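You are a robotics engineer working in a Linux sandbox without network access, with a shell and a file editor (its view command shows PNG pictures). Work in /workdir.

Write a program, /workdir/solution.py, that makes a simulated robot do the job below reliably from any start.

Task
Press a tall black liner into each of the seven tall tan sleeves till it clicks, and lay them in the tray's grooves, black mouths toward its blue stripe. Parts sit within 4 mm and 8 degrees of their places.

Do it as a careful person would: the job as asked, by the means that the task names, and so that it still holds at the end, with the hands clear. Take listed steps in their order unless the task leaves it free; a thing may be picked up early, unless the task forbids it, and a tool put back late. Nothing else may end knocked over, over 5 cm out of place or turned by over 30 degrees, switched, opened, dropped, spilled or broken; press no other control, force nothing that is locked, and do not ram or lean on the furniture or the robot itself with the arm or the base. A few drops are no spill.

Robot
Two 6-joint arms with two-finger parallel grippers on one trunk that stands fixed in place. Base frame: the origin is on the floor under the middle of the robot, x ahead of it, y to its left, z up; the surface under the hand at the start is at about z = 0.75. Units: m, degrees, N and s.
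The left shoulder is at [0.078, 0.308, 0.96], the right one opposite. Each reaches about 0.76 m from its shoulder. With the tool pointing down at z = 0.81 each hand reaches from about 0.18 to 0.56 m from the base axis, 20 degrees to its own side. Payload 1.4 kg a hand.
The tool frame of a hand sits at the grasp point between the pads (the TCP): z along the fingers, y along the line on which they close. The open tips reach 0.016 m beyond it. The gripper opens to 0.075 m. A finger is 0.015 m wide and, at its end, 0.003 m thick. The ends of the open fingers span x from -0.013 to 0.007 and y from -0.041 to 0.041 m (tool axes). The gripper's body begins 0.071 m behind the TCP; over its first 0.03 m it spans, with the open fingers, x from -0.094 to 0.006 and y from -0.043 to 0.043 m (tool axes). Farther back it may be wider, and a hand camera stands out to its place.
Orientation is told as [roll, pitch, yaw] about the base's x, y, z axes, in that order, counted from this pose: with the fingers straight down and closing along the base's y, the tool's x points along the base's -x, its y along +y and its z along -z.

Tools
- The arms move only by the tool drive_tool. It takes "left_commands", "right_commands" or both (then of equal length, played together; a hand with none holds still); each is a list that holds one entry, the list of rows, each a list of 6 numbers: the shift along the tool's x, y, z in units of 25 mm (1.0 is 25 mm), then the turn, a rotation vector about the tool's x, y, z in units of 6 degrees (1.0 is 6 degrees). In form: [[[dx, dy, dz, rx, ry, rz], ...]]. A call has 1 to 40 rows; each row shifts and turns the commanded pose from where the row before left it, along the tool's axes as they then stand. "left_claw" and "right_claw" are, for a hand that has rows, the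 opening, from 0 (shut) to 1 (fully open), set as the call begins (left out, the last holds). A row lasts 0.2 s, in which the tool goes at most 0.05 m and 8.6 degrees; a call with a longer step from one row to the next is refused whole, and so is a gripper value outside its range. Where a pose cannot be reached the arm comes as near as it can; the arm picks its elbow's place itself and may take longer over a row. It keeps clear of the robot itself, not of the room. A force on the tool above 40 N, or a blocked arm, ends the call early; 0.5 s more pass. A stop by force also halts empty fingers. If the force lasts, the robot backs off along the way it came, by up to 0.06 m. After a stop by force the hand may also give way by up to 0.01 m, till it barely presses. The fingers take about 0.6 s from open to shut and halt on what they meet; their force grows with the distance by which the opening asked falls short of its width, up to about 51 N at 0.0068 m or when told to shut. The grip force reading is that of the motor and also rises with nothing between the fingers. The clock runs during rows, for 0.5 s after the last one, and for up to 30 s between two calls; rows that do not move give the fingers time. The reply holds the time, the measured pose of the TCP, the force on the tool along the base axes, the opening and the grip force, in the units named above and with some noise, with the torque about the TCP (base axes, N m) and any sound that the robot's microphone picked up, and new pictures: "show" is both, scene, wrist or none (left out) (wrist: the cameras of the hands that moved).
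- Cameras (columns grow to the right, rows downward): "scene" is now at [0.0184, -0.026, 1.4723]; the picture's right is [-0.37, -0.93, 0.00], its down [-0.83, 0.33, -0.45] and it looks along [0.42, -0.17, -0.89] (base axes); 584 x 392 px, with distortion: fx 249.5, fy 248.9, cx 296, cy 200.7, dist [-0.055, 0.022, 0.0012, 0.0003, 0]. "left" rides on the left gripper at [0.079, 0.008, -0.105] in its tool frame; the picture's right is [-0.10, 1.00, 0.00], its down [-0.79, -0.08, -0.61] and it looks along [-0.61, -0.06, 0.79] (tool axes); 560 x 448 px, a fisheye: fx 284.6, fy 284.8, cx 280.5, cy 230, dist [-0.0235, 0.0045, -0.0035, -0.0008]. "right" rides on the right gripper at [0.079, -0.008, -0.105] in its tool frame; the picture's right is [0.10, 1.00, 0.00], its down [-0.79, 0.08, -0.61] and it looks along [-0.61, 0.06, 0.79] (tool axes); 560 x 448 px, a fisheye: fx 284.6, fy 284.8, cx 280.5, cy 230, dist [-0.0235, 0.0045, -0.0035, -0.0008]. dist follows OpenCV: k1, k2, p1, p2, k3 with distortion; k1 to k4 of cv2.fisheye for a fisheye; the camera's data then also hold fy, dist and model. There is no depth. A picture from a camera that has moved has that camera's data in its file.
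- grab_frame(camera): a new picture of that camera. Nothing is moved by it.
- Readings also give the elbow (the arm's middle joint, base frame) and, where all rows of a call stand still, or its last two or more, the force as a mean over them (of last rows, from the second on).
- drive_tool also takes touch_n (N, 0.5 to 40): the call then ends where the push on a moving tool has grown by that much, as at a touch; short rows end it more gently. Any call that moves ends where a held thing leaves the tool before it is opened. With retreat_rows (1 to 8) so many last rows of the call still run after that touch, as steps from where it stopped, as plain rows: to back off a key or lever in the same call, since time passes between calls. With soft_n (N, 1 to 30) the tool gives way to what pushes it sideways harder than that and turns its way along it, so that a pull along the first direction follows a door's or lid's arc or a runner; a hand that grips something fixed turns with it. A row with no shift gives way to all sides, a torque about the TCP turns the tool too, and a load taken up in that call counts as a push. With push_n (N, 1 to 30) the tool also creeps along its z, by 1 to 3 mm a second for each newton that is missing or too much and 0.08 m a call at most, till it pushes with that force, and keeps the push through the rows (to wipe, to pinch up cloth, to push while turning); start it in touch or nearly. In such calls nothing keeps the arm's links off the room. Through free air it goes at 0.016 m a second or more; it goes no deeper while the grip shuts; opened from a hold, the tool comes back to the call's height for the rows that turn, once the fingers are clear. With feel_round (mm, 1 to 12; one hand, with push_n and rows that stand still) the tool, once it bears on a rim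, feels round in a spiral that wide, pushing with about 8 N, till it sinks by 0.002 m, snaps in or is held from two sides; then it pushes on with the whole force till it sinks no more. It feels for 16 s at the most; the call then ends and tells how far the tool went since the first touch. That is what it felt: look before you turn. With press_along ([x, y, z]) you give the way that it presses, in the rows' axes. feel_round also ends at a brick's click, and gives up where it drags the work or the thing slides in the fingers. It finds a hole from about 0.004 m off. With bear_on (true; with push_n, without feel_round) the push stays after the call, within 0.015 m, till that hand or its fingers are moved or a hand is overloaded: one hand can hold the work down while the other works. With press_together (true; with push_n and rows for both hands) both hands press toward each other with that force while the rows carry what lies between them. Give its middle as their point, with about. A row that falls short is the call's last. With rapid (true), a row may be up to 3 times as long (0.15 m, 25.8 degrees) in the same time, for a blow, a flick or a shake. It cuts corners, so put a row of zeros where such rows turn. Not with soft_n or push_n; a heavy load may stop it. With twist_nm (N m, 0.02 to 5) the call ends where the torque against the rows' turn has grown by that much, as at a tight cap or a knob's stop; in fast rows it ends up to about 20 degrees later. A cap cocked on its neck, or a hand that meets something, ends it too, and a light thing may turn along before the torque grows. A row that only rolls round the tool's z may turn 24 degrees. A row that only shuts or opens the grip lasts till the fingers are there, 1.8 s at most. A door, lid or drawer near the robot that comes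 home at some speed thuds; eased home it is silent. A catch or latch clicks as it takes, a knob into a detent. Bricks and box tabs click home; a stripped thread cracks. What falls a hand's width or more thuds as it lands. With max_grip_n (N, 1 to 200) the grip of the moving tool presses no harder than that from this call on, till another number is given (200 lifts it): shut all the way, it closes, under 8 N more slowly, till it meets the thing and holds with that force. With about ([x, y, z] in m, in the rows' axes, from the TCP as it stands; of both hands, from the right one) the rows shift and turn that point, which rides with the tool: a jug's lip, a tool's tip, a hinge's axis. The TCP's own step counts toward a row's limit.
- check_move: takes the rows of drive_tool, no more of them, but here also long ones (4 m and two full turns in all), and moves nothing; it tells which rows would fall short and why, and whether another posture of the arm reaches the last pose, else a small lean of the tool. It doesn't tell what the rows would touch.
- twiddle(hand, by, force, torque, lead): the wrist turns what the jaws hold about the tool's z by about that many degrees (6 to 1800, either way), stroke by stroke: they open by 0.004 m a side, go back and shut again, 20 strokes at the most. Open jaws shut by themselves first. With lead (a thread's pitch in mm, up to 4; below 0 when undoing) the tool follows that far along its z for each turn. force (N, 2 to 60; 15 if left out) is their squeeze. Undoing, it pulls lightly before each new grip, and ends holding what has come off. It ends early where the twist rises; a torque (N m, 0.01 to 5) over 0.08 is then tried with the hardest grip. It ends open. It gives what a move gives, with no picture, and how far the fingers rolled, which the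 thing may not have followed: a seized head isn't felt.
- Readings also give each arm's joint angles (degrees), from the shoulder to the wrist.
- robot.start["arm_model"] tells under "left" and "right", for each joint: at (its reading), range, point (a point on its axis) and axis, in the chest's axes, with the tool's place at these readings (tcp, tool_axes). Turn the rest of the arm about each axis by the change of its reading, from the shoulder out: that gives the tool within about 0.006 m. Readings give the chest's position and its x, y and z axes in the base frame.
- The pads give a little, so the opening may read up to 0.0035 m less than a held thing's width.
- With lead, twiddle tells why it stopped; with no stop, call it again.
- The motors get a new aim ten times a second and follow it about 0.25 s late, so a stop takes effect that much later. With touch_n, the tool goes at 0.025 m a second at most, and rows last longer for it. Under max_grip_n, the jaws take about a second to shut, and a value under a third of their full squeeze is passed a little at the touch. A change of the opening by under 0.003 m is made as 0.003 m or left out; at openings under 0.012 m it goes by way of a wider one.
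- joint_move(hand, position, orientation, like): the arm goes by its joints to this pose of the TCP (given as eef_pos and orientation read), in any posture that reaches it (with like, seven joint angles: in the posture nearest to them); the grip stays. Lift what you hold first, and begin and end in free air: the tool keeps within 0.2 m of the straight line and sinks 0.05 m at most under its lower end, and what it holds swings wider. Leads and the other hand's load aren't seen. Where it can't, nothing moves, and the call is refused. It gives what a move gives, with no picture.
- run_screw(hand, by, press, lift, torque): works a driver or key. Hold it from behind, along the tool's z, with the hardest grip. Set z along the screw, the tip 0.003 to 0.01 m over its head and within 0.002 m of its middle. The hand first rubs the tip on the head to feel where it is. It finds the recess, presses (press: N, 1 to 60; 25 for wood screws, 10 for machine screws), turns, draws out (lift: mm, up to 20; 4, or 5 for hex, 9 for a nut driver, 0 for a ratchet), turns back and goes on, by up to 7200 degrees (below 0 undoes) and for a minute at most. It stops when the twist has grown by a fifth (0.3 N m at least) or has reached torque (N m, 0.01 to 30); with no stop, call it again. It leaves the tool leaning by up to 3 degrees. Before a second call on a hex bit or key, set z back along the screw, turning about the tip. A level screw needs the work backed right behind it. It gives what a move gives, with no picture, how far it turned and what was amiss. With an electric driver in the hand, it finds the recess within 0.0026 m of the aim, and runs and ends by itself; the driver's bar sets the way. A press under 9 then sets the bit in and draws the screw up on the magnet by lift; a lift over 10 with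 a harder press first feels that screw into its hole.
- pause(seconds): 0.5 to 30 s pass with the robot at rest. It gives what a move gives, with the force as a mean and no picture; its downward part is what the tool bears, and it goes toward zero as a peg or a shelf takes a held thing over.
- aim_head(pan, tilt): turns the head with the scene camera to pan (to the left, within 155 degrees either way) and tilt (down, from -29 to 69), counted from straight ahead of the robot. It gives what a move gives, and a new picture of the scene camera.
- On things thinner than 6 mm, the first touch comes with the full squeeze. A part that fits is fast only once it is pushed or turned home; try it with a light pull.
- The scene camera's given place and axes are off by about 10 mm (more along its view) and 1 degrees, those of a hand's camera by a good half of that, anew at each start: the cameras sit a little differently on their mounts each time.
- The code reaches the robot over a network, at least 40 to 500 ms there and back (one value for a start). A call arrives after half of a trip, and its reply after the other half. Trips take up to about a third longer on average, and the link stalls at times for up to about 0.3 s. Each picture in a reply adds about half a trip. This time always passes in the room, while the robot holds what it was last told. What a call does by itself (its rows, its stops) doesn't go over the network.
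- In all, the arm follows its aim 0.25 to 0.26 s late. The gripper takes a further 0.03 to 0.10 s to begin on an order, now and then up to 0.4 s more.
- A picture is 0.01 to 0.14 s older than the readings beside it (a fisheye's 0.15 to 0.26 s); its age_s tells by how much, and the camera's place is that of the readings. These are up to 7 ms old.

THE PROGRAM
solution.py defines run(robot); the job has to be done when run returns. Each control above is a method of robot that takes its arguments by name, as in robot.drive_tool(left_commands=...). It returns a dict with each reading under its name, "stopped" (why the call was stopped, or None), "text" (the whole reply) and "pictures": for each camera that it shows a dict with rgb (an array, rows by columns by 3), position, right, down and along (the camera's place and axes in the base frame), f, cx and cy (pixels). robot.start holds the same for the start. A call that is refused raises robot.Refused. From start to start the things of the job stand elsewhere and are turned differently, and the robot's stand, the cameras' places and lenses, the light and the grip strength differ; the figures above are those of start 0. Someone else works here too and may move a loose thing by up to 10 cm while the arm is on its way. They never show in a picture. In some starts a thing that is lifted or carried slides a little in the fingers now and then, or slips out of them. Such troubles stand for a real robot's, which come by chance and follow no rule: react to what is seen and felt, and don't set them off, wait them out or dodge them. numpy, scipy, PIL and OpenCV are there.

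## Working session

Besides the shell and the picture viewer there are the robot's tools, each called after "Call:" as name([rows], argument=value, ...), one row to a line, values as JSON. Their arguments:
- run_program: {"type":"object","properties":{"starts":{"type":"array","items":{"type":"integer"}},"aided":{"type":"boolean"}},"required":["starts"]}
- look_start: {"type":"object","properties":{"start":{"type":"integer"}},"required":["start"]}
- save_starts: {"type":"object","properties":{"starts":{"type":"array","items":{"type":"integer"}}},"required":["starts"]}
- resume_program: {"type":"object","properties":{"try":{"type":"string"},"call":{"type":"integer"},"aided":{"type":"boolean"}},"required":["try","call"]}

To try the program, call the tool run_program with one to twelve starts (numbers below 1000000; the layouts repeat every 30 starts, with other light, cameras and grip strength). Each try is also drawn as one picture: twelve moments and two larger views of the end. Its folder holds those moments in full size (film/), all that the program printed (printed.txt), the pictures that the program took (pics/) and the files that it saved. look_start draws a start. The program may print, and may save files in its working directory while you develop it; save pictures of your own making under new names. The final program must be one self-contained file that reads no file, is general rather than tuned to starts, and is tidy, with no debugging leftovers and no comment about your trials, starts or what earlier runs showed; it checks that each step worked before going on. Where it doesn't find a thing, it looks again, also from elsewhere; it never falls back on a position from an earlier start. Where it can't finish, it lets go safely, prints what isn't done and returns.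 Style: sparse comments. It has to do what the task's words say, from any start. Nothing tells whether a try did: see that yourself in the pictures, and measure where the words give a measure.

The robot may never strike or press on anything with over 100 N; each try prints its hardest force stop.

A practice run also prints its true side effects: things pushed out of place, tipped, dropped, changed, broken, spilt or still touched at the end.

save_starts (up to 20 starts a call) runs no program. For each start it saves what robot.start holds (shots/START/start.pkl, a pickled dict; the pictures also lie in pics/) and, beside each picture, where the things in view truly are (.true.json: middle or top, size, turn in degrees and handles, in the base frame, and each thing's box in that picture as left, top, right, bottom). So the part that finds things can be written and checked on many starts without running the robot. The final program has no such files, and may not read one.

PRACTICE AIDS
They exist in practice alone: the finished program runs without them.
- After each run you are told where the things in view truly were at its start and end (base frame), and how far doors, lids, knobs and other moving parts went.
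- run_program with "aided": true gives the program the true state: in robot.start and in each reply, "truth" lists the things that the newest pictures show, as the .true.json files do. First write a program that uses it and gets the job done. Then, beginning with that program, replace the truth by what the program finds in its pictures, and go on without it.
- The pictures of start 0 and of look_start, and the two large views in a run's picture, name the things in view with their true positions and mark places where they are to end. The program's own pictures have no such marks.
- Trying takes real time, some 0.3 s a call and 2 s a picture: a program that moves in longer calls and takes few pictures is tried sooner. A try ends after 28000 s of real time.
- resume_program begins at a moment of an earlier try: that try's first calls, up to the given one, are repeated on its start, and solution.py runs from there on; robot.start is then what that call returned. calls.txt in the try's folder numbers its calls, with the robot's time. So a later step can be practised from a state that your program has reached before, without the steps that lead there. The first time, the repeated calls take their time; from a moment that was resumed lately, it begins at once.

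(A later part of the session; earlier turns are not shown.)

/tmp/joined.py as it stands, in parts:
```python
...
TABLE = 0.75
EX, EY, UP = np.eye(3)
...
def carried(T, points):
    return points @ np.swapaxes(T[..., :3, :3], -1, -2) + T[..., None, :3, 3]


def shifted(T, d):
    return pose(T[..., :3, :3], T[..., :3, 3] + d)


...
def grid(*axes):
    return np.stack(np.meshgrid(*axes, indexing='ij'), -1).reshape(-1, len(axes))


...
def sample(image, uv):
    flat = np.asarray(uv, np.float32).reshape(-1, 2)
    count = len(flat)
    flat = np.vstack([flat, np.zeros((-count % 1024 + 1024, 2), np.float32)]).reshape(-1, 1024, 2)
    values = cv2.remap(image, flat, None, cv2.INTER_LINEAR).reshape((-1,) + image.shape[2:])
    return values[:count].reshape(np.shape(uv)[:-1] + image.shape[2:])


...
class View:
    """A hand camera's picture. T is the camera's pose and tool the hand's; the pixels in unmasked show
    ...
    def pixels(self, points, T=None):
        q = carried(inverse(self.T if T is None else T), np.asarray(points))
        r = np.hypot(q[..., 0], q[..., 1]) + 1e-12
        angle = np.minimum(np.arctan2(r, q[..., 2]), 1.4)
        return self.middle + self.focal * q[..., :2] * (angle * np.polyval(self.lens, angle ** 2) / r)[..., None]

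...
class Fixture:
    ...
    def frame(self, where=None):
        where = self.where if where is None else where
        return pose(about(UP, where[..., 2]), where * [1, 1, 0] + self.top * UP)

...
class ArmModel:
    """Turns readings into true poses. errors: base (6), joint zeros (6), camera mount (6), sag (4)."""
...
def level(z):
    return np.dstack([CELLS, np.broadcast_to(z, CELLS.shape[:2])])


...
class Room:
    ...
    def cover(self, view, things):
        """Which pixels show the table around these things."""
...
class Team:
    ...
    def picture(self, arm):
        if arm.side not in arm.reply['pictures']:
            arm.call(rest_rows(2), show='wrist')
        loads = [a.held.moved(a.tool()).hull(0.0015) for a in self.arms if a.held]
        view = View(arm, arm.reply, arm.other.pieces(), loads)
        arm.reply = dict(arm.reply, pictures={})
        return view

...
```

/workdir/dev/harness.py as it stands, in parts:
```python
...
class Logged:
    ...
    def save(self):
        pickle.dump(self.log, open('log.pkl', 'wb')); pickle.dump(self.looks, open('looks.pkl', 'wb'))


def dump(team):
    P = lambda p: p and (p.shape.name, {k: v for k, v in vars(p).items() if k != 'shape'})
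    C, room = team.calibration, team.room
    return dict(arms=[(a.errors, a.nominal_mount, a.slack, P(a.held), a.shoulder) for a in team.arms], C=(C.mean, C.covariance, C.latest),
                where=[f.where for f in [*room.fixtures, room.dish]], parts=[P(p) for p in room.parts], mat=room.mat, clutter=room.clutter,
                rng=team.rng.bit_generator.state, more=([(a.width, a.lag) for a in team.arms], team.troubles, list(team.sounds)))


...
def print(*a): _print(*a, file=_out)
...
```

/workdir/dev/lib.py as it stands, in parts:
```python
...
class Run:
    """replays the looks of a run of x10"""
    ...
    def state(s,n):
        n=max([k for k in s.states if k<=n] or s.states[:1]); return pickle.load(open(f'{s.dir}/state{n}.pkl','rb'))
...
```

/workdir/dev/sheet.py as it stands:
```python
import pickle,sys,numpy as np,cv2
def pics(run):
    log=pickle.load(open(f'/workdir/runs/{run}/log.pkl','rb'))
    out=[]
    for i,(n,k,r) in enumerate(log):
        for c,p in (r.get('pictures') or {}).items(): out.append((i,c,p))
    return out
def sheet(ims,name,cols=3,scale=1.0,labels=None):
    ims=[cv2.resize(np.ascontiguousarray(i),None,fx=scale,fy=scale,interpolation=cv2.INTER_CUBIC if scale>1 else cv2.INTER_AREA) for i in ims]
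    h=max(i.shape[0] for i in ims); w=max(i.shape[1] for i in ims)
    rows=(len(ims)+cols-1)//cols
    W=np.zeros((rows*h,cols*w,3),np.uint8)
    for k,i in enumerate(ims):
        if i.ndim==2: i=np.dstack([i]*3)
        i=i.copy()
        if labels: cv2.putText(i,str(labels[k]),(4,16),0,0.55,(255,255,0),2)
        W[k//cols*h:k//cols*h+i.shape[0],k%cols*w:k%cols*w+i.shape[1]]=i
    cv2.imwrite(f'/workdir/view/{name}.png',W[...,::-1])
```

```bash
cd /workdir/dev && ls ../runs | cut -d_ -f1 | sort | uniq -c | tail -22 | tr '\n' ';'; ls ../shots | wc -l; cat > u3.py <<'E'
from lib import *
from multiprocessing import Pool
def one(d):
    name=d.split('/')[-1]
    try:
        R=Run(name)
        if R.first: return None
        st=R.state(0); out=[]
        for n in sorted(R.looks)[::9]:
            team=R.team(n); arm=getattr(team,R.looks[n][0]); v=team.picture(arm); room=team.room
            if room.dish.where is None: continue
            P=level(TABLE)[::2,::2]; ok=(st['mat'][::2,::2]>.012)&(P[...,0]<.6)&(P[...,1]>-.45)&(P[...,1]<.25)
            cov=room.cover(v,[*room.fixtures,*room.parts])
            def rat(P):
                uv=v.pixels(P); rgb=sample(v.rgb,uv)[sample(cov,uv)>.99]
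                return (rgb[:,0]+6)/np.max(rgb[:,1:],-1)
            a=rat(P[ok]); b=rat(carried(shifted(room.dish.frame(),-.012*UP),grid(np.linspace(-.1,.1,30),np.linspace(-.06,.06,20),[0])))
            if len(a)>300 and len(b)>100: out.append([arm.sign,*np.percentile(a,[5,50,90]),*np.percentile(b,[5,50])])
        return name,np.array(out)
    except Exception as e: return None
ds=[d for k in sys.argv[1:] for d in sorted(glob.glob(f'/workdir/runs/{k}_*'))]
res=[r for r in Pool(6).map(one,ds) if r and len(r[1])]
pickle.dump(res,open('/tmp/mat.pkl','wb'))
for name,o in res:
    print(name[:3],name[9:],*[np.median(o[o[:,0]==s,1:],0) for s in (-1,1) if (o[:,0]==s).any()],'max med',o[:,2].max().round(2),'min dish/mat',(o[:,4]/o[:,2]).min().round(2))
E
nproc; OMP_NUM_THREADS=1 timeout 560 python u3.py 043 042 041 039 038 037 036 035 033 032 031 030 029
```

```text
      1 022;     10 023;      1 024;      1 025;      8 026;     12 027;      1 028;      1 029;     12 030;     10 031;     12 032;     12 033;     12 034;      1 035;      1 036;      1 037;      1 038;      6 039;     12 040;      4 041;      4 042;      6 043;40
2
043 3010 [0.64 0.67 0.72 1.02 1.03] [0.63 0.68 0.71 1.03 1.04] max med 0.72 min dish/mat 1.4
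043 3013 [0.62 0.64 0.81 1.   1.01] [0.6  0.65 1.14 0.94 0.95] max med 0.71 min dish/mat 1.4
043 6013 [0.6  0.64 0.77 0.98 1.  ] [0.61 0.66 0.83 0.97 0.98] max med 1.02 min dish/mat 0.93
043 7029 [0.61 0.65 0.8  0.98 1.  ] [0.6  0.7  0.77 0.92 0.94] max med 0.71 min dish/mat 1.32
043 7033 [0.61 0.64 0.8  1.01 1.02] [0.63 0.68 1.08 1.01 1.02] max med 0.7 min dish/mat 1.4
043 7047 [0.74 0.76 0.8  1.08 1.09] [0.74 0.76 0.82 1.08 1.08] max med 0.78 min dish/mat 1.34
042 3010 [0.64 0.67 0.72 1.02 1.03] [0.63 0.68 0.71 1.03 1.04] max med 0.72 min dish/mat 1.41
042 3013 [0.62 0.64 0.79 1.   1.01] [0.63 0.76 1.04 0.95 0.96] max med 0.87 min dish/mat 1.08
042 4027 [0.63 0.66 0.7  1.01 1.02] [0.63 0.65 0.68 1.02 1.03] max med 0.67 min dish/mat 1.52
042 6013 [0.6  0.62 0.76 0.99 1.01] [0.61 0.63 0.88 0.98 0.99] max med 0.66 min dish/mat 1.51
041 6001 [0.66 0.69 0.77 1.06 1.08] [0.66 0.74 0.83 1.04 1.05] max med 0.78 min dish/mat 1.37
041 6011 [0.6  0.64 0.69 0.96 0.98] [0.56 0.59 0.63 0.91 0.92] max med 0.86 min dish/mat 1.05
041 6013 [0.6  0.63 0.73 0.99 1.01] [0.61 0.65 0.93 0.97 0.98] max med 0.68 min dish/mat 1.43
041 6015 [0.64 0.66 0.73 1.04 1.06] [0.62 0.68 0.98 1.   1.02] max med 0.7 min dish/mat 1.44
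039 4027 [0.64 0.66 0.69 1.01 1.02] [0.63 0.65 0.69 1.02 1.04] max med 0.71 min dish/mat 1.41
039 5007 [0.62 0.64 0.69 1.02 1.04] [0.59 0.61 0.66 0.96 0.98] max med 0.68 min dish/mat 1.5
039 5009 [0.63 0.66 0.71 1.02 1.03] [0.64 0.67 0.71 1.04 1.05] max med 0.67 min dish/mat 1.52
039 5011 [0.7  0.72 0.8  1.06 1.07] [0.7  0.72 0.78 1.05 1.06] max med 0.75 min dish/mat 1.41
039 5012 [0.66 0.69 0.76 1.03 1.04] [0.67 0.71 0.76 1.05 1.07] max med 0.72 min dish/mat 1.45
039 5032 [0.68 0.72 0.81 1.06 1.07] [0.66 0.69 0.74 1.03 1.04] max med 0.75 min dish/mat 1.37
035 4029 [0.61 0.64 0.8  0.98 1.  ] [0.62 0.66 0.73 0.95 0.96] max med 0.69 min dish/mat 1.37
033 3001 [0.6  0.62 0.72 0.97 0.99] [0.65 0.7  0.88 1.02 1.04] max med 0.71 min dish/mat 1.32
033 3002 [0.64 0.67 0.73 1.03 1.05] [0.63 0.66 0.7  1.02 1.03] max med 0.69 min dish/mat 1.43
033 3004 [0.63 0.68 0.73 0.97 1.01] [0.63 0.65 0.71 1.03 1.04] max med 0.7 min dish/mat 1.37
033 3010 [0.64 0.66 0.71 1.02 1.03] [0.63 0.68 0.71 1.02 1.03] max med 0.72 min dish/mat 1.41
033 3011 [0.69 0.72 0.77 1.07 1.08] [0.65 0.68 0.73 1.04 1.05] max med 0.74 min dish/mat 1.44
033 3013 [0.62 0.64 0.79 1.   1.01] [0.58 0.64 0.92 0.95 0.96] max med 0.67 min dish/mat 1.5
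033 3015 [0.61 0.63 0.7  1.   1.02] [0.64 0.7  1.1  1.   1.02] max med 0.7 min dish/mat 1.44
033 3018 [0.56 0.58 0.62 0.91 0.92] [0.57 0.6  0.64 0.93 0.94] max med 0.6 min dish/mat 1.53
033 3022 [0.66 0.7  1.29 1.04 1.06] [0.68 0.71 0.79 1.04 1.05] max med 1.07 min dish/mat 0.97
033 3024 [0.66 0.69 0.78 1.06 1.06] [0.64 0.68 0.81 1.01 1.02] max med 0.74 min dish/mat 1.35
033 3026 [0.68 0.72 0.93 1.05 1.06] [0.71 0.76 0.84 1.06 1.08] max med 0.77 min dish/mat 1.36
033 3029 [0.61 0.63 0.7  0.98 1.  ] [0.67 0.69 0.74 1.06 1.06] max med 0.73 min dish/mat 1.43
032 2001 [0.66 0.69 0.75 1.04 1.06] [0.66 0.68 0.81 1.06 1.07] max med 0.74 min dish/mat 1.36
032 2003 [0.54 0.57 0.61 0.87 0.89] [0.58 0.6  0.66 0.93 0.94] max med 0.66 min dish/mat 1.17
032 2005 [0.61 0.65 0.7  1.   1.01] [0.6  0.64 0.75 0.97 0.98] max med 0.74 min dish/mat 1.0
032 2007 [0.54 0.56 0.6  0.86 0.88] [0.61 0.64 0.69 0.99 1.  ] max med 0.64 min dish/mat 1.24
032 2011 [0.64 0.68 0.75 1.03 1.04] [0.62 0.64 0.74 0.99 1.  ] max med 0.71 min dish/mat 1.37
032 2015 [0.62 0.63 0.68 1.01 1.03] [0.6  0.63 0.67 0.96 0.98] max med 0.65 min dish/mat 1.22
032 2018 [0.56 0.59 0.63 0.9  0.91] [0.54 0.56 0.62 0.86 0.87] max med 0.61 min dish/mat 1.33
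032 2022 [0.61 0.63 0.73 0.98 0.99] [0.68 0.71 0.84 1.07 1.08] max med 0.78 min dish/mat 1.38
032 2024 [0.61 0.64 0.91 0.97 0.99] [0.61 0.64 0.72 0.98 0.99] max med 0.69 min dish/mat 1.33
032 2027 [0.64 0.66 0.7  1.   1.02] [0.6  0.61 0.69 0.97 0.98] max med 0.67 min dish/mat 1.48
032 2030 [0.66 0.7  0.77 1.06 1.07] [0.67 0.71 0.79 1.07 1.08] max med 1.08 min dish/mat 0.99
032 2033 [0.64 0.66 0.73 1.04 1.05] [0.59 0.61 0.67 0.96 0.97] max med 0.69 min dish/mat 1.42
031 2001 [0.66 0.69 0.78 1.04 1.06] [0.66 0.7  0.93 1.06 1.07] max med 0.77 min dish/mat 1.35
031 2005 [0.64 0.69 0.77 0.99 1.  ] [0.6  0.64 0.73 0.97 0.98] max med 0.72 min dish/mat 1.34
031 2008 [0.62 0.65 0.71 0.99 1.01] [0.63 0.65 0.73 1.02 1.03] max med 0.71 min dish/mat 1.45
031 2013 [0.6  0.64 0.72 0.98 0.99] [0.65 0.69 0.76 1.04 1.05] max med 0.72 min dish/mat 1.44
031 2016 [0.6  0.64 0.69 0.92 0.98] [0.59 0.63 0.68 0.96 0.97] max med 0.67 min dish/mat 0.96
031 2019 [0.57 0.62 0.76 0.9  0.92] [0.57 0.67 0.74 0.89 0.91] max med 0.69 min dish/mat 1.33
031 2022 [0.6  0.63 0.79 0.97 0.98] [0.68 0.71 0.8  1.07 1.07] max med 0.77 min dish/mat 1.39
031 2026 [0.54 0.58 0.71 0.87 0.88] [0.54 0.59 0.69 0.87 0.89] max med 0.65 min dish/mat 1.34
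031 2029 [0.6  0.62 0.68 0.98 1.  ] [0.61 0.63 0.94 0.94 0.96] max med 0.83 min dish/mat 1.15
031 2033 [0.65 0.68 0.73 1.03 1.05] [0.59 0.61 0.67 0.96 0.97] max med 0.72 min dish/mat 1.32
030 1009 [0.68 0.69 0.73 1.05 1.06] [0.65 0.68 0.7  1.02 1.03] max med 0.74 min dish/mat 1.42
030 1010 [0.61 0.66 0.8  0.97 0.99] [0.59 0.62 0.68 0.95 0.97] max med 1.03 min dish/mat 0.81
030 1011 [0.61 0.67 1.15 1.   1.02] [0.56 0.6  0.7  0.89 0.91] max med 0.97 min dish/mat 0.88
030 1012 [0.59 0.63 0.84 0.95 0.96] [0.61 0.64 0.7  0.99 1.  ] max med 0.71 min dish/mat 1.41
030 1013 [0.66 0.68 0.74 1.05 1.06] [0.59 0.61 0.67 0.96 0.97] max med 0.72 min dish/mat 1.47
030 1014 [0.61 0.65 0.74 0.99 1.01] [0.63 0.66 0.74 1.   1.01] max med 0.71 min dish/mat 1.41
030 1015 [0.63 0.66 0.75 1.01 1.02] [0.59 0.63 0.69 0.96 0.98] max med 0.79 min dish/mat 1.23
030 1016 [0.56 0.6  0.84 0.88 0.9 ] [0.56 0.66 0.75 0.87 0.88] max med 0.66 min dish/mat 1.32
030 1017 [0.65 0.67 0.71 1.05 1.07] [0.58 0.6  0.66 0.95 0.96] max med 0.7 min dish/mat 1.51
030 1018 [0.61 0.64 0.69 0.99 1.02] max med 0.73 min dish/mat 1.31
030 1019 [0.57 0.59 0.63 0.9  0.91] [0.59 0.61 0.66 0.96 0.97] max med 0.65 min dish/mat 1.43
030 1020 [0.59 0.62 0.69 0.94 0.96] [0.55 0.58 0.81 0.88 0.91] max med 0.67 min dish/mat 1.4
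```

Call:
save_starts(starts=[8010,8040,8070,8100,8130,8160,8190,8220,8250,8280,8017,8047,8077,8107,8137,8167,8197,8227,8257,8287])

```text
shots/8010: start.pkl, pics/000_scene.true.json, pics/000_right.true.json, pics/000_left.true.json
shots/8040: start.pkl, pics/000_scene.true.json, pics/000_right.true.json, pics/000_left.true.json
shots/8070: start.pkl, pics/000_scene.true.json, pics/000_right.true.json, pics/000_left.true.json
shots/8100: start.pkl, pics/000_scene.true.json, pics/000_right.true.json, pics/000_left.true.json
shots/8130: start.pkl, pics/000_scene.true.json, pics/000_right.true.json, pics/000_left.true.json
shots/8160: start.pkl, pics/000_scene.true.json, pics/000_right.true.json, pics/000_left.true.json
shots/8190: start.pkl, pics/000_scene.true.json, pics/000_right.true.json, pics/000_left.true.json
shots/8220: start.pkl, pics/000_scene.true.json, pics/000_right.true.json, pics/000_left.true.json
shots/8250: start.pkl, pics/000_scene.true.json, pics/000_right.true.json, pics/000_left.true.json
shots/8280: start.pkl, pics/000_scene.true.json, pics/000_right.true.json, pics/000_left.true.json
shots/8017: start.pkl, pics/000_scene.true.json, pics/000_right.true.json, pics/000_left.true.json
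shots/8047: start.pkl, pics/000_scene.true.json, pics/000_right.true.json, pics/000_left.true.json
shots/8077: start.pkl, pics/000_scene.true.json, pics/000_right.true.json, pics/000_left.true.json
shots/8107: start.pkl, pics/000_scene.true.json, pics/000_right.true.json, pics/000_left.true.json
shots/8137: start.pkl, pics/000_scene.true.json, pics/000_right.true.json, pics/000_left.true.json
shots/8167: start.pkl, pics/000_scene.true.json, pics/000_right.true.json, pics/000_left.true.json
shots/8197: start.pkl, pics/000_scene.true.json, pics/000_right.true.json, pics/000_left.true.json
shots/8227: start.pkl, pics/000_scene.true.json, pics/000_right.true.json, pics/000_left.true.json
shots/8257: start.pkl, pics/000_scene.true.json, pics/000_right.true.json, pics/000_left.true.json
shots/8287: start.pkl, pics/000_scene.true.json, pics/000_right.true.json, pics/000_left.true.json
```

Call:
save_starts(starts=[9000,9001,9002,9003,9004,9005,9006,9007,9008,9009,9010,9011,9012,9013,9014,9015,9016,9017,9018,9019])

```text
shots/9000: start.pkl, pics/000_scene.true.json, pics/000_right.true.json, pics/000_left.true.json
shots/9001: start.pkl, pics/000_scene.true.json, pics/000_right.true.json, pics/000_left.true.json
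shots/9002: start.pkl, pics/000_scene.true.json, pics/000_right.true.json, pics/000_left.true.json
shots/9003: start.pkl, pics/000_scene.true.json, pics/000_right.true.json, pics/000_left.true.json
shots/9004: start.pkl, pics/000_scene.true.json, pics/000_right.true.json, pics/000_left.true.json
shots/9005: start.pkl, pics/000_scene.true.json, pics/000_right.true.json, pics/000_left.true.json
shots/9006: start.pkl, pics/000_scene.true.json, pics/000_right.true.json, pics/000_left.true.json
shots/9007: start.pkl, pics/000_scene.true.json, pics/000_right.true.json, pics/000_left.true.json
shots/9008: start.pkl, pics/000_scene.true.json, pics/000_right.true.json, pics/000_left.true.json
shots/9009: start.pkl, pics/000_scene.true.json, pics/000_right.true.json, pics/000_left.true.json
shots/9010: start.pkl, pics/000_scene.true.json, pics/000_right.true.json, pics/000_left.true.json
shots/9011: start.pkl, pics/000_scene.true.json, pics/000_right.true.json, pics/000_left.true.json
shots/9012: start.pkl, pics/000_scene.true.json, pics/000_right.true.json, pics/000_left.true.json
shots/9013: start.pkl, pics/000_scene.true.json, pics/000_right.true.json, pics/000_left.true.json
shots/9014: start.pkl, pics/000_scene.true.json, pics/000_right.true.json, pics/000_left.true.json
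shots/9015: start.pkl, pics/000_scene.true.json, pics/000_right.true.json, pics/000_left.true.json
shots/9016: start.pkl, pics/000_scene.true.json, pics/000_right.true.json, pics/000_left.true.json
shots/9017: start.pkl, pics/000_scene.true.json, pics/000_right.true.json, pics/000_left.true.json
shots/9018: start.pkl, pics/000_scene.true.json, pics/000_right.true.json, pics/000_left.true.json
shots/9019: start.pkl, pics/000_scene.true.json, pics/000_right.true.json, pics/000_left.true.json
```

Call:
save_starts(starts=[9020,9021,9022,9023,9024,9025,9026,9027,9028,9029,9030,9031,9032,9033,9034,9035,9036,9037,9038,9039])

```text
shots/9020: start.pkl, pics/000_scene.true.json, pics/000_right.true.json, pics/000_left.true.json
shots/9021: start.pkl, pics/000_scene.true.json, pics/000_right.true.json, pics/000_left.true.json
shots/9022: start.pkl, pics/000_scene.true.json, pics/000_right.true.json, pics/000_left.true.json
shots/9023: start.pkl, pics/000_scene.true.json, pics/000_right.true.json, pics/000_left.true.json
shots/9024: start.pkl, pics/000_scene.true.json, pics/000_right.true.json, pics/000_left.true.json
shots/9025: start.pkl, pics/000_scene.true.json, pics/000_right.true.json, pics/000_left.true.json
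shots/9026: start.pkl, pics/000_scene.true.json, pics/000_right.true.json, pics/000_left.true.json
shots/9027: start.pkl, pics/000_scene.true.json, pics/000_right.true.json, pics/000_left.true.json
shots/9028: start.pkl, pics/000_scene.true.json, pics/000_right.true.json, pics/000_left.true.json
shots/9029: start.pkl, pics/000_scene.true.json, pics/000_right.true.json, pics/000_left.true.json
shots/9030: start.pkl, pics/000_scene.true.json, pics/000_right.true.json, pics/000_left.true.json
shots/9031: start.pkl, pics/000_scene.true.json, pics/000_right.true.json, pics/000_left.true.json
shots/9032: start.pkl, pics/000_scene.true.json, pics/000_right.true.json, pics/000_left.true.json
shots/9033: start.pkl, pics/000_scene.true.json, pics/000_right.true.json, pics/000_left.true.json
shots/9034: start.pkl, pics/000_scene.true.json, pics/000_right.true.json, pics/000_left.true.json
shots/9035: start.pkl, pics/000_scene.true.json, pics/000_right.true.json, pics/000_left.true.json
shots/9036: start.pkl, pics/000_scene.true.json, pics/000_right.true.json, pics/000_left.true.json
shots/9037: start.pkl, pics/000_scene.true.json, pics/000_right.true.json, pics/000_left.true.json
shots/9038: start.pkl, pics/000_scene.true.json, pics/000_right.true.json, pics/000_left.true.json
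shots/9039: start.pkl, pics/000_scene.true.json, pics/000_right.true.json, pics/000_left.true.json
```

Call:
save_starts(starts=[9040,9041,9042,9043,9044,9045,9046,9047,9048,9049,9050,9051,9052,9053,9054,9055,9056,9057,9058,9059])

```text
shots/9040: start.pkl, pics/000_scene.true.json, pics/000_right.true.json, pics/000_left.true.json
shots/9041: start.pkl, pics/000_scene.true.json, pics/000_right.true.json, pics/000_left.true.json
shots/9042: start.pkl, pics/000_scene.true.json, pics/000_right.true.json, pics/000_left.true.json
shots/9043: start.pkl, pics/000_scene.true.json, pics/000_right.true.json, pics/000_left.true.json
shots/9044: start.pkl, pics/000_scene.true.json, pics/000_right.true.json, pics/000_left.true.json
shots/9045: start.pkl, pics/000_scene.true.json, pics/000_right.true.json, pics/000_left.true.json
shots/9046: start.pkl, pics/000_scene.true.json, pics/000_right.true.json, pics/000_left.true.json
shots/9047: start.pkl, pics/000_scene.true.json, pics/000_right.true.json, pics/000_left.true.json
shots/9048: start.pkl, pics/000_scene.true.json, pics/000_right.true.json, pics/000_left.true.json
shots/9049: start.pkl, pics/000_scene.true.json, pics/000_right.true.json, pics/000_left.true.json
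shots/9050: start.pkl, pics/000_scene.true.json, pics/000_right.true.json, pics/000_left.true.json
shots/9051: start.pkl, pics/000_scene.true.json, pics/000_right.true.json, pics/000_left.true.json
shots/9052: start.pkl, pics/000_scene.true.json, pics/000_right.true.json, pics/000_left.true.json
shots/9053: start.pkl, pics/000_scene.true.json, pics/000_right.true.json, pics/000_left.true.json
shots/9054: start.pkl, pics/000_scene.true.json, pics/000_right.true.json, pics/000_left.true.json
shots/9055: start.pkl, pics/000_scene.true.json, pics/000_right.true.json, pics/000_left.true.json
shots/9056: start.pkl, pics/000_scene.true.json, pics/000_right.true.json, pics/000_left.true.json
shots/9057: start.pkl, pics/000_scene.true.json, pics/000_right.true.json, pics/000_left.true.json
shots/9058: start.pkl, pics/000_scene.true.json, pics/000_right.true.json, pics/000_left.true.json
shots/9059: start.pkl, pics/000_scene.true.json, pics/000_right.true.json, pics/000_left.true.json
```

Call:
save_starts(starts=[9060,9061,9062,9063,9064,9065,9066,9067,9068,9069,9070,9071,9072,9073,9074,9075,9076,9077,9078,9079])

```text
shots/9060: start.pkl, pics/000_scene.true.json, pics/000_right.true.json, pics/000_left.true.json
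shots/9061: start.pkl, pics/000_scene.true.json, pics/000_right.true.json, pics/000_left.true.json
shots/9062: start.pkl, pics/000_scene.true.json, pics/000_right.true.json, pics/000_left.true.json
shots/9063: start.pkl, pics/000_scene.true.json, pics/000_right.true.json, pics/000_left.true.json
shots/9064: start.pkl, pics/000_scene.true.json, pics/000_right.true.json, pics/000_left.true.json
shots/9065: start.pkl, pics/000_scene.true.json, pics/000_right.true.json, pics/000_left.true.json
shots/9066: start.pkl, pics/000_scene.true.json, pics/000_right.true.json, pics/000_left.true.json
shots/9067: start.pkl, pics/000_scene.true.json, pics/000_right.true.json, pics/000_left.true.json
shots/9068: start.pkl, pics/000_scene.true.json, pics/000_right.true.json, pics/000_left.true.json
shots/9069: start.pkl, pics/000_scene.true.json, pics/000_right.true.json, pics/000_left.true.json
shots/9070: start.pkl, pics/000_scene.true.json, pics/000_right.true.json, pics/000_left.true.json
shots/9071: start.pkl, pics/000_scene.true.json, pics/000_right.true.json, pics/000_left.true.json
shots/9072: start.pkl, pics/000_scene.true.json, pics/000_right.true.json, pics/000_left.true.json
shots/9073: start.pkl, pics/000_scene.true.json, pics/000_right.true.json, pics/000_left.true.json
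shots/9074: start.pkl, pics/000_scene.true.json, pics/000_right.true.json, pics/000_left.true.json
shots/9075: start.pkl, pics/000_scene.true.json, pics/000_right.true.json, pics/000_left.true.json
shots/9076: start.pkl, pics/000_scene.true.json, pics/000_right.true.json, pics/000_left.true.json
shots/9077: start.pkl, pics/000_scene.true.json, pics/000_right.true.json, pics/000_left.true.json
shots/9078: start.pkl, pics/000_scene.true.json, pics/000_right.true.json, pics/000_left.true.json
shots/9079: start.pkl, pics/000_scene.true.json, pics/000_right.true.json, pics/000_left.true.json
```

Call:
save_starts(starts=[9080,9081,9082,9083,9084,9085,9086,9087,9088,9089,9090,9091,9092,9093,9094,9095,9096,9097,9098,9099])

```text
shots/9080: start.pkl, pics/000_scene.true.json, pics/000_right.true.json, pics/000_left.true.json
shots/9081: start.pkl, pics/000_scene.true.json, pics/000_right.true.json, pics/000_left.true.json
shots/9082: start.pkl, pics/000_scene.true.json, pics/000_right.true.json, pics/000_left.true.json
shots/9083: start.pkl, pics/000_scene.true.json, pics/000_right.true.json, pics/000_left.true.json
shots/9084: start.pkl, pics/000_scene.true.json, pics/000_right.true.json, pics/000_left.true.json
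shots/9085: start.pkl, pics/000_scene.true.json, pics/000_right.true.json, pics/000_left.true.json
shots/9086: start.pkl, pics/000_scene.true.json, pics/000_right.true.json, pics/000_left.true.json
shots/9087: start.pkl, pics/000_scene.true.json, pics/000_right.true.json, pics/000_left.true.json
shots/9088: start.pkl, pics/000_scene.true.json, pics/000_right.true.json, pics/000_left.true.json
shots/9089: start.pkl, pics/000_scene.true.json, pics/000_right.true.json, pics/000_left.true.json
shots/9090: start.pkl, pics/000_scene.true.json, pics/000_right.true.json, pics/000_left.true.json
shots/9091: start.pkl, pics/000_scene.true.json, pics/000_right.true.json, pics/000_left.true.json
shots/9092: start.pkl, pics/000_scene.true.json, pics/000_right.true.json, pics/000_left.true.json
shots/9093: start.pkl, pics/000_scene.true.json, pics/000_right.true.json, pics/000_left.true.json
shots/9094: start.pkl, pics/000_scene.true.json, pics/000_right.true.json, pics/000_left.true.json
shots/9095: start.pkl, pics/000_scene.true.json, pics/000_right.true.json, pics/000_left.true.json
shots/9096: start.pkl, pics/000_scene.true.json, pics/000_right.true.json, pics/000_left.true.json
shots/9097: start.pkl, pics/000_scene.true.json, pics/000_right.true.json, pics/000_left.true.json
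shots/9098: start.pkl, pics/000_scene.true.json, pics/000_right.true.json, pics/000_left.true.json
shots/9099: start.pkl, pics/000_scene.true.json, pics/000_right.true.json, pics/000_left.true.json
```

Call:
save_starts(starts=[9100,9101,9102,9103,9104,9105,9106,9107,9108,9109,9110,9111,9112,9113,9114,9115,9116,9117,9118,9119])

```text
shots/9100: start.pkl, pics/000_scene.true.json, pics/000_right.true.json, pics/000_left.true.json
shots/9101: start.pkl, pics/000_scene.true.json, pics/000_right.true.json, pics/000_left.true.json
shots/9102: start.pkl, pics/000_scene.true.json, pics/000_right.true.json, pics/000_left.true.json
shots/9103: start.pkl, pics/000_scene.true.json, pics/000_right.true.json, pics/000_left.true.json
shots/9104: start.pkl, pics/000_scene.true.json, pics/000_right.true.json, pics/000_left.true.json
shots/9105: start.pkl, pics/000_scene.true.json, pics/000_right.true.json, pics/000_left.true.json
shots/9106: start.pkl, pics/000_scene.true.json, pics/000_right.true.json, pics/000_left.true.json
shots/9107: start.pkl, pics/000_scene.true.json, pics/000_right.true.json, pics/000_left.true.json
shots/9108: start.pkl, pics/000_scene.true.json, pics/000_right.true.json, pics/000_left.true.json
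shots/9109: start.pkl, pics/000_scene.true.json, pics/000_right.true.json, pics/000_left.true.json
shots/9110: start.pkl, pics/000_scene.true.json, pics/000_right.true.json, pics/000_left.true.json
shots/9111: start.pkl, pics/000_scene.true.json, pics/000_right.true.json, pics/000_left.true.json
shots/9112: start.pkl, pics/000_scene.true.json, pics/000_right.true.json, pics/000_left.true.json
shots/9113: start.pkl, pics/000_scene.true.json, pics/000_right.true.json, pics/000_left.true.json
shots/9114: start.pkl, pics/000_scene.true.json, pics/000_right.true.json, pics/000_left.true.json
shots/9115: start.pkl, pics/000_scene.true.json, pics/000_right.true.json, pics/000_left.true.json
shots/9116: start.pkl, pics/000_scene.true.json, pics/000_right.true.json, pics/000_left.true.json
shots/9117: start.pkl, pics/000_scene.true.json, pics/000_right.true.json, pics/000_left.true.json
shots/9118: start.pkl, pics/000_scene.true.json, pics/000_right.true.json, pics/000_left.true.json
shots/9119: start.pkl, pics/000_scene.true.json, pics/000_right.true.json, pics/000_left.true.json
```

```bash
cd /workdir/dev && ls ../shots | wc -l && cat > u4.py <<'E'
from lib import *
import os
rows=[]
for d in sorted(glob.glob('/workdir/shots/*'),key=lambda d:int(d.split('/')[-1])):
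    s=int(d.split('/')[-1]); st=pickle.load(open(d+'/start.pkl','rb'))
    for k,side in enumerate(('right','left')):
        arm=ArmModel(st,side); v=View(arm,st); raw=st['pictures'][side]['rgb'].astype(np.float32)
        r,g,b=cv2.split(v.rgb); red=(r+1)/(np.maximum(g,b)+1); fr=v.free>0
        m=fr&(red<.85)&(b>g)&(b>50)
        for _ in range(3): m=fr&(red<1.15*np.median(red[m]))&(b>g)&(b>50)
        mm=cv2.erode(m.astype(np.uint8),np.ones((9,9),np.uint8))>0
        noise=np.median(np.abs(raw[...,1]-cv2.GaussianBlur(raw[...,1],(0,0),1.5))[mm])
        G=raw[...,1]; gr=np.hypot(cv2.Sobel(G,-1,1,0,ksize=1),cv2.Sobel(G,-1,0,1,ksize=1)); G2=cv2.GaussianBlur(G,(0,0),1.5); g2=np.hypot(cv2.Sobel(G2,-1,1,0,ksize=1),cv2.Sobel(G2,-1,0,1,ksize=1))
        e=fr&(g2>np.percentile(g2[fr],98)); 
        rows.append([s,k,np.median(red[m]),np.median((g/b)[m]),np.median(b[m]),noise,np.median(gr[e]/g2[e]),m.sum()/fr.sum(),(raw.max(-1)[fr]>253).mean()])
a=np.array(rows); np.save('/tmp/light.npy',a)
for j,n in enumerate(['redness','g/b','bright','noise','sharp','mat share','saturated'],2):
    o=np.argsort(a[:,j]); f=lambda i:f"{int(a[i,0])}{'rl'[int(a[i,1])]}:{a[i,j]:.2f}"
    print(n,np.percentile(a[:,j],[1,10,50,90,99]),'low',*map(f,o[:5]),'high',*map(f,o[-6:]))
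E
OMP_NUM_THREADS=1 python u4.py
```

```text
180
redness [0.54 0.57 0.62 0.68 0.74] low 9033r:0.51 9010r:0.52 9028r:0.53 13r:0.54 9063r:0.54 high 9090l:0.74 9006l:0.74 34l:0.74 8100l:0.74 9093l:0.74 9114r:0.77
g/b [0.75 0.78 0.81 0.85 0.88] low 9028r:0.73 9010r:0.74 9073l:0.74 9033r:0.75 9028l:0.75 high 9006l:0.87 9114l:0.88 9038l:0.88 34r:0.88 34l:0.89 9114r:0.91
bright [117.22 137.87 164.83 192.49 216.99] low 9058r:97.77 8077r:106.57 21r:116.10 9072r:116.54 9108l:117.70 high 24l:212.78 9048r:216.92 8100l:217.09 9015l:219.87 9079l:221.93 9016l:222.29
noise [0.46 0.52 0.8  1.33 1.55] low 37r:0.44 8250r:0.45 9009l:0.45 9041l:0.45 9005l:0.46 high 9011l:1.53 9085l:1.55 9049l:1.55 3r:1.56 9033r:1.57 9015l:1.59
sharp [1.5  1.57 1.79 1.99 2.1 ] low 9034r:1.47 36r:1.48 34r:1.48 35l:1.50 8r:1.50 high 8l:2.10 29l:2.10 28l:2.11 9055l:2.11 8257l:2.11 9078l:2.15
mat share [0.07 0.11 0.36 0.5  0.65] low 1l:0.07 9010l:0.07 9001l:0.07 9091l:0.07 9070l:0.07 high 4r:0.65 8137r:0.65 9094r:0.65 34r:0.65 8047r:0.66 9034r:0.67
saturated [0.   0.   0.   0.06 0.14] low 0r:0.00 0l:0.00 1r:0.00 1l:0.00 18l:0.00 high 9091r:0.14 9041r:0.14 9039r:0.14 9068r:0.15 9115l:0.16 9061r:0.16/workdir/dev/u4.py:15: RuntimeWarning: divide by zero encountered in divide
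  rows.append([s,k,np.median(red[m]),np.median((g/b)[m]),np.median(b[m]),noise,np.median(gr[e]/g2[e]),m.sum()/fr.sum(),(raw.max(-1)[fr]>253).mean()])
/workdir/dev/u4.py:15: RuntimeWarning: invalid value encountered in divide
  rows.append([s,k,np.median(red[m]),np.median((g/b)[m]),np.median(b[m]),noise,np.median(gr[e]/g2[e]),m.sum()/fr.sum(),(raw.max(-1)[fr]>253).mean()])
```

```bash
cd /workdir/dev && cat > u5.py <<'E'
from lib import *
def est(rgb):
    rgb=cv2.GaussianBlur(rgb.astype(np.float32),(0,0),.7); other=rgb[...,1:].max(-1)
    r=((rgb[...,0]+1)/(other+1))[other>70]
    p=np.percentile(r,20)
    return p,np.median(r[r<1.2*p]),np.mean(r<1.2*p)
res=pickle.load(open('/tmp/mat.pkl','rb')); out=[]
for name,o in res:
    for s,side in ((-1,'right'),(1,'left')):
        if (o[:,0]==s).sum()>3:
            rgb=cv2.imread(f'/workdir/runs/{name}/pics/000_{side}.png')[...,::-1]
            p,e,share=est(rgb); m=np.median(o[o[:,0]==s],0)
            out.append([s,m[2]/e,m[5]/e,share,e/p])
out=np.array(out)
for s in(-1,1): print(s,(out[:,0]==s).sum()); print(np.percentile(out[out[:,0]==s,1:],[0,10,50,90,100],axis=0))
a=np.load('/tmp/light.npy'); o=[]
for row in a:
    st=pickle.load(open(f'/workdir/shots/{int(row[0])}/start.pkl','rb')); p,e,share=est(st['pictures'][('right','left')[int(row[1])]]['rgb']); o.append([row[1],e/row[2],share])
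o=np.array(o)
for s in(0,1): print(np.percentile(o[o[:,0]==s,1:],[0,10,50,90,100],axis=0).T)
E
OMP_NUM_THREADS=1 python u5.py; grep -n "class Shape" -A75 ../src/m2_parts.py | head -120
```

```text
-1 60
[[0.98 1.51 0.45 1.01]
 [1.01 1.55 0.46 1.01]
 [1.03 1.6  0.5  1.02]
 [1.07 1.65 0.54 1.03]
 [1.09 1.7  0.59 1.04]]
1 47
[[0.86 1.35 0.49 1.01]
 [0.91 1.42 0.51 1.01]
 [0.97 1.5  0.6  1.02]
 [1.01 1.55 0.69 1.03]
 [1.03 1.59 0.72 1.04]]
[[0.99 1.   1.01 1.02 1.03]
 [0.42 0.46 0.5  0.58 0.63]]
[[0.98 1.02 1.07 1.14 1.19]
 [0.42 0.52 0.62 0.68 0.73]]
5:class Shape:
6-    """A solid of revolution. Stations are (place along the axis toward the mouth, radius) in mm; a seam is where
7-    the colour changes. Lying on the table, its middle is at the height bed and its axis rises by rake."""
8-
9-    def __init__(self, name, closed_end, sides, bulges, mouth, waist, seams=(), bed=11.5, rake=0):
10-        self.name, self.waist, self.bed, self.rake = name, waist / 1000, bed / 1000, rake
11-        self.sides, self.rings = np.array(sides) / 1000, np.array([closed_end, mouth, *seams]) / 1000
12-        self.bulges = np.array([closed_end, *bulges, mouth]) / 1000
13-        self.half, self.radius = mouth[0] / 1000, 0.0115
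14-
15-    def outline(self, centre, axis, eye):
16-        """The points of the silhouette and the seams as seen from eye, their tangents and outward directions."""
17-        ahead = (eye - centre) @ axis
18-        aside = eye - centre - ahead * axis
19-        away, toward = norm(aside), unit(aside)
20-        s, r = np.vstack([self.sides, self.sides, np.repeat(self.rings, 16, 0)]).T
21-        grazing = np.arccos(np.minimum(self.sides[:, 1] / away, 1))
22-        angle = np.r_[-grazing, grazing, np.tile(np.arange(16) + 0.5, len(self.rings)) * np.pi / 8]
23-        ring = (np.arange(len(s)) - 2 * len(self.sides)) // 16
24-        radial = np.cos(angle)[:, None] * toward + np.sin(angle)[:, None] * np.cross(axis, toward)
25-        facing = np.cos(angle) * away - r
26-        end_on = abs(ahead) > 2 * away + self.half
27-        shown = np.where(ring >= 0, end_on | (np.sign(s * (ahead - s)) * facing < -0.25 * away), away > 1.5 * r)
28-        tangents = np.where(ring[:, None] >= 0, np.cross(axis, radial), axis)
29-        points = centre + s[:, None] * axis + r[:, None] * radial
30-        rays = unit(eye - points)
31-        normal = unit(np.cross(rays, tangents))
32-        leaving = (ring < 2)[:, None] * radial + ((ring >= 0) * np.sign(s))[:, None] * axis
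33-        outward = normal * np.sign(dot(normal, leaving))[:, None]
34-        for along, size in self.bulges if abs(ahead) > self.half else ():
35-            through = points + rays * ((along - s) / (rays @ axis))[:, None] + 0.0003 * outward
36-            shown &= (np.abs(s - along) < 0.0035) | (norm(through - centre - along * axis) > size + 0.0001)
37-        shown = np.where(ring == 2, facing > 0.3 * away + 0.012, shown)
38-        return points[shown], tangents[shown], outward[shown]
39-
40-    def likeness(self, view):
41-        return view.black if self is LINER else view.tan if self is SLEEVE else view.either
42-
43-    def resting(self, place, axis, floor):
44-        """A part that stands or lies at this place."""
45-        if abs(axis[2]) > 0.7:
46-            return Part(self, np.r_[place[:2], floor + self.half], UP * np.sign(axis[2]))
47-        return Part(self, np.r_[place[:2], floor + self.bed], unit(axis * [1, 1, 0]) + self.rake * UP)
48-
49-
50-BAMBOO = np.array([(-25, 11.5), (-19, 11.1), (-13, 10.9), (-7, 10.85), (-1, 11.1), (12, 11.25), (17, 11), (23, 11.5)])
51-SLEEVE = Shape('sleeve', (-28.8, 11.2), BAMBOO, [(5.5, 11.8)], (29, 11.9), 11.2)
52-LINER = Shape('liner', (-27.3, 8.6), [(s, 9.5) for s in range(-23, 20, 6)], [], (27.3, 11.3), 9.5, bed=10.5, rake=0.036)
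53-CASE = Shape('case', (-30.3, 11.2), BAMBOO - [1.5, 0], [(4, 11.8), (27.5, 11.9)], (30.3, 11.3), 11.2, [(27.5, 11.6)])
54-COLLAR, ENDS = 0.003, np.array([-0.028, 0.028])
55-
56-FREE = np.array([0.02, 0.02, 0.004, 0.15, 0.15, 0.5])
57-RESTING = np.array([0.02, 0.02, 0.0004, 0.02, 0.02, 0.5])
58-LEANING = np.array([0.003, 0.003, 0.001, 0.1, 0.1, 0.5])
59-
60-
61-class Part:
62-    """axis points to the mouth, and sureness tells how plainly the pictures have shown which end that is."""
63-
64-    def __init__(self, shape, centre, axis, in_hand=False):
65-        self.shape, self.centre, self.axis, self.in_hand = shape, np.array(centre, float), unit(axis), in_hand
66-        self.sureness, self.pressed, self.failures = 0, False, 0
67-
68-    def moved(self, T=np.eye(4)):
69-        part = copy.copy(self)
70-        part.centre, part.axis = turned(T, self.centre) + T[:3, 3], turned(T, self.axis)
71-        return part
72-
73-    def take_pose(self, other):
74-        self.centre, self.axis = other.centre, other.axis
75-
76-    def at(self, along):
77-        return self.centre + np.multiply.outer(along, self.axis)
78-
79-    def stands(self):
80-        return abs(self.axis[2]) > 0.7
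```

```bash
cd /workdir && cp -r src src_v5 && sed -n 80,223p src/m2_parts.py && grep -n "view\.rgb\|\.warmth\|\.tan\b\|\.either\|\.black" src/*.py
```

```text
        return abs(self.axis[2]) > 0.7

    def hull(self, margin=0, radius=None):
        radius = (radius or self.shape.radius) + margin
        ring = carried(frame_of(self.axis), radius * heading(np.arange(12) * np.pi / 6))
        return np.vstack([self.at(s * (self.shape.half + margin)) + ring for s in (-1, 1)])

    def distance(self, points):
        d = points - self.centre
        along = d @ self.axis
        return outside(np.abs(along) - self.shape.half, np.sqrt(np.abs(dot(d, d) - along ** 2)) - self.shape.radius)

    def marks(self, view, reach, hidden):
        """The outline's points, which are in view, which have an edge near, its pixel, and the normals."""
        points, tangents, outward = self.shape.outline(self.centre, self.axis, view.T[:3, 3])
        at, normal = view.across(points, tangents, outward)
        mask = view.unmasked if self.in_hand else view.free
        image, likeness = (view.dark, view.black) if self.shape is LINER else (view.warmth, view.tan)
        seen, found, pixel = view.edges(image, at, normal, reach, 1.5, mask, likeness)
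        along = (points - self.centre) @ self.axis
        collar = (self.shape is CASE) & (along > CASE.half - 0.001)
        pale = (self.shape is SLEEVE and self.axis[2] < -0.7) & (along < -0.028) & ~found
        for some, image, least, likeness in ((collar, view.dark, 1.5, view.either), (pale, view.red, 10, None)):
            if some.any():
                _, found[some], pixel[some] = view.edges(image, at[some], normal[some], reach, least, mask, likeness)
        seen &= ~hidden(view, points)
        return points, seen, found & seen, pixel, normal

    def coverage(self, view):
        """By how many pixels its own colour outweighs others within the silhouette, and the silhouette's size."""
        mask = np.zeros(view.red.shape, np.uint8)
        view.fill(mask, self.hull(radius=self.shape.waist))
        if self.shape is not LINER and (view.T[:3, 3] - self.centre) @ self.axis < -self.shape.half:
            view.fill(mask, self.hull()[:12], 0)
        mask = mask * (view.unmasked if self.in_hand else view.free)
        return np.sum(mask * (2 * self.shape.likeness(view) - 1)), mask.sum() + 1

    def fit(self, views, hidden, doubt=FREE, axes=np.eye(3), reaches=(0.005, 0.003, 0.0015)):
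        """Fits the silhouettes. doubt tells how far it may shift along and turn about the given axes.
        Gives the share of the outline that is in view and the share of that which lies on edges."""
        before, x = self.moved(), np.zeros(6)

        def motion(x):
            R = rot(x[..., 3:] @ axes.T)
            return pose(R, before.centre + x[..., :3] @ axes.T - turned(R, before.centre))

        scales = [v.focal[0] / norm(v.T[:3, 3] - self.centre) for v in views]
        for reach in reaches:
            marks = [self.marks(v, max(2, round(reach * s)), hidden) for v, s in zip(views, scales)]
            undo = inverse(motion(x))

            def misfit(x):
                return np.hstack([dot(v.pixels(carried(motion(x) @ undo, points[found])) - pixel[found], normal[found])
                                  / max(1, reach * s / 2)
                                  for v, s, (points, _, found, pixel, normal) in zip(views, scales, marks)])
            for _ in range(2):
                H, g = linearised(misfit, x, 0.7)
                x = x - np.linalg.solve(H + np.diag(doubt ** -2), g + x / doubt ** 2)
            self.take_pose(before.moved(motion(x)))
        return self.agreement(views, hidden)

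    def agreement(self, views, hidden):
        in_view, seen, good = 0, np.zeros(2), np.zeros(2)
        for view in views:
            points, visible, found, pixel, _ = self.marks(view, 3, hidden)
            tolerance = 0.7 + 0.0004 * view.focal[0] / norm(view.T[:3, 3] - self.centre)
            on_end = (np.abs((points - self.centre) @ self.axis) > 0.027).astype(int)
            in_view = max(in_view, visible.mean())
            np.add.at(seen, on_end, visible)
            np.add.at(good, on_end, found & (norm(pixel - view.pixels(points)) < tolerance))
        return in_view, min(good.sum() / max(seen.sum(), 1), (good[1] + 1) / (seen[1] + 1) + 0.25)

    def refit(self, view, hidden, doubt, nudges=(), axes=np.eye(3), least=0.6):
        """Like fit, but where that fails it begins anew from each nudge. Leaves the part alone if none helps."""
        results, (covered, size) = [], self.coverage(view)
        for x in np.vstack([np.zeros(6), *nudges]):
            trial = Part(self.shape, self.centre + axes @ x[:3], rot(axes @ x[3:]) @ self.axis, self.in_hand)
            in_view, share = trial.fit([view], hidden, doubt, axes, (0.004, 0.0025, 0.0012))
            share -= 4 * max(0, (covered - trial.coverage(view)[0]) / size - 0.04)
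            results.append((share * min(1, in_view / 0.35) - 0.05 * x.any(), in_view, share, trial))
            if results[-1][0] > 0.87:
                break
        _, in_view, share, best = max(results, key=lambda result: result[0])
        if in_view > 0.25 and share > least:
            self.take_pose(best)
            return True
        return False

    def end_votes(self, view, hidden, end):
        """Numbers above 0 where this end looks like the mouth, below 0 where it doesn't."""
        shape, face = self.shape, self.at(end * self.shape.half)
        to_eye, near = unit(view.T[:3, 3] - face), norm(view.T[:3, 3] - face) < 0.28
        sideways, facing = unit(np.cross(self.axis, to_eye)), end * self.axis @ to_eye
        back = np.cross(sideways, self.axis)
        spots = face + np.array([0 * back, 0.005 * sideways, -0.005 * sideways, 0.004 * back, -0.004 * back])
        mask = view.unmasked if self.in_hand else view.free

        def shown(image, points):
            lifted = points + 0.002 * to_eye
            clear = (view.values(mask, points) > 0.99).all() and not hidden(view, lifted).any()
            return view.values(image, points) if clear else np.full(len(points), np.nan)

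        if shape is LINER:
            for side in (-1, 1):
                ear = self.at(end * 0.0264) + np.outer([0.007, 0.0105, 0.015], side * sideways)
                inner, middle, outer = shown(view.light, ear)
                if outer > inner + 15:
                    yield (0.45 - np.clip((middle - inner) / (outer - inner), 0, 1)) * 3
        elif shape is CASE and facing > (-0.3 if near else 0.3):
            half_ring = heading(np.arange(-2, 3) * np.pi / 5) @ np.array([back, sideways, UP])
            if facing < 0.3:
                vote = np.minimum(4 * shown(view.black, self.at(end * 0.0288) + 0.011 * half_ring[1:4]).mean() - 1, 1)
            else:
                rim = np.vstack([self.at(end * s) - 0.0102 * half_ring for s in (0.0273, 0.0303)])
                vote = np.minimum(1 - 2 * shown(view.tan, rim).max(), 4 * shown(view.black, spots).mean() - 1)
            if np.isfinite(vote):
                yield vote if near and facing > 0 else max(vote, 0)
        elif shape is SLEEVE and facing > 0.2:
            brown = np.median(shown(view.warmth, spots) / (shown(view.red, spots) + 8))
            if np.isfinite(brown):
                yield np.clip(max((brown - 0.36) / 0.15, 5 * np.median(shown(view.black, spots)) - 4), -1, 1)

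    def orient(self, views, hidden):
        """Weighs anew which end is the mouth, and tells whether that has turned the part round."""
        votes = [end * vote for view in views for end in (-1, 1) for vote in self.end_votes(view, hidden, end)]
        sureness = self.sureness + np.sum(votes) / (len(votes) + 0.5)
        self.axis, self.sureness = -self.axis if sureness < 0 else self.axis, abs(sureness)
        return sureness < 0

    def recast(self, views, hidden):
        """Makes a sleeve a case if it shows a liner's collar, and a case a sleeve if it plainly has none."""
        middle = self.at(-COLLAR / 2 * (self.shape is CASE))
        cases = [Part(CASE, middle + end * COLLAR / 2 * self.axis, end * self.axis) for end in (-1, 1)]
        collars = [np.mean([vote for v in views for vote in case.end_votes(v, hidden, 1)] or [0]) for case in cases]
        if self.shape is SLEEVE and max(collars) > 0.3:
            self.take_pose(cases[np.argmax(collars)])
            self.shape, self.sureness = CASE, max(collars)
        elif self.shape is CASE and collars[0] < 0.3 and collars[1] < -0.5:
            self.shape, self.centre, self.sureness = SLEEVE, middle, 0


def outside(*gaps):
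    """Signed distance from a box or a cylinder, given the distances beyond its faces."""
    return np.sqrt(sum(np.maximum(g, 0) ** 2 for g in gaps)) + np.minimum(np.maximum.reduce(gaps), 0)
src/m1_view.py:64:        self.warmth, self.dark = self.red - blue, -self.light
src/m1_view.py:70:        tint = np.maximum(np.maximum(green, blue) - self.red / cast, self.warmth) / (self.light + 12)
src/m1_view.py:72:        self.black = np.clip(2.7 - 3.7 * shade, 0, 1) * np.clip(2.6 - 7 * tint, 0, 1)
src/m1_view.py:73:        self.tan = np.clip(4 * self.warmth / (self.red + 20) - 0.6, 0, 1)
src/m1_view.py:74:        self.either = np.maximum(self.black, self.tan)
src/m2_parts.py:41:        return view.black if self is LINER else view.tan if self is SLEEVE else view.either
src/m2_parts.py:97:        image, likeness = (view.dark, view.black) if self.shape is LINER else (view.warmth, view.tan)
src/m2_parts.py:102:        for some, image, least, likeness in ((collar, view.dark, 1.5, view.either), (pale, view.red, 10, None)):
src/m2_parts.py:191:                vote = np.minimum(4 * shown(view.black, self.at(end * 0.0288) + 0.011 * half_ring[1:4]).mean() - 1, 1)
src/m2_parts.py:194:                vote = np.minimum(1 - 2 * shown(view.tan, rim).max(), 4 * shown(view.black, spots).mean() - 1)
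src/m2_parts.py:198:            brown = np.median(shown(view.warmth, spots) / (shown(view.red, spots) + 8))
src/m2_parts.py:200:                yield np.clip(max((brown - 0.36) / 0.15, 5 * np.median(shown(view.black, spots)) - 4), -1, 1)
src/m3_room.py:146:            rgb, clear = sample(view.rgb, uv), sample(self.cover(view, things), uv) > 0.99
src/m3_room.py:214:        filled = [view.values(view.either, hole).mean() for view in chosen if view.sees(hole).all()]
```

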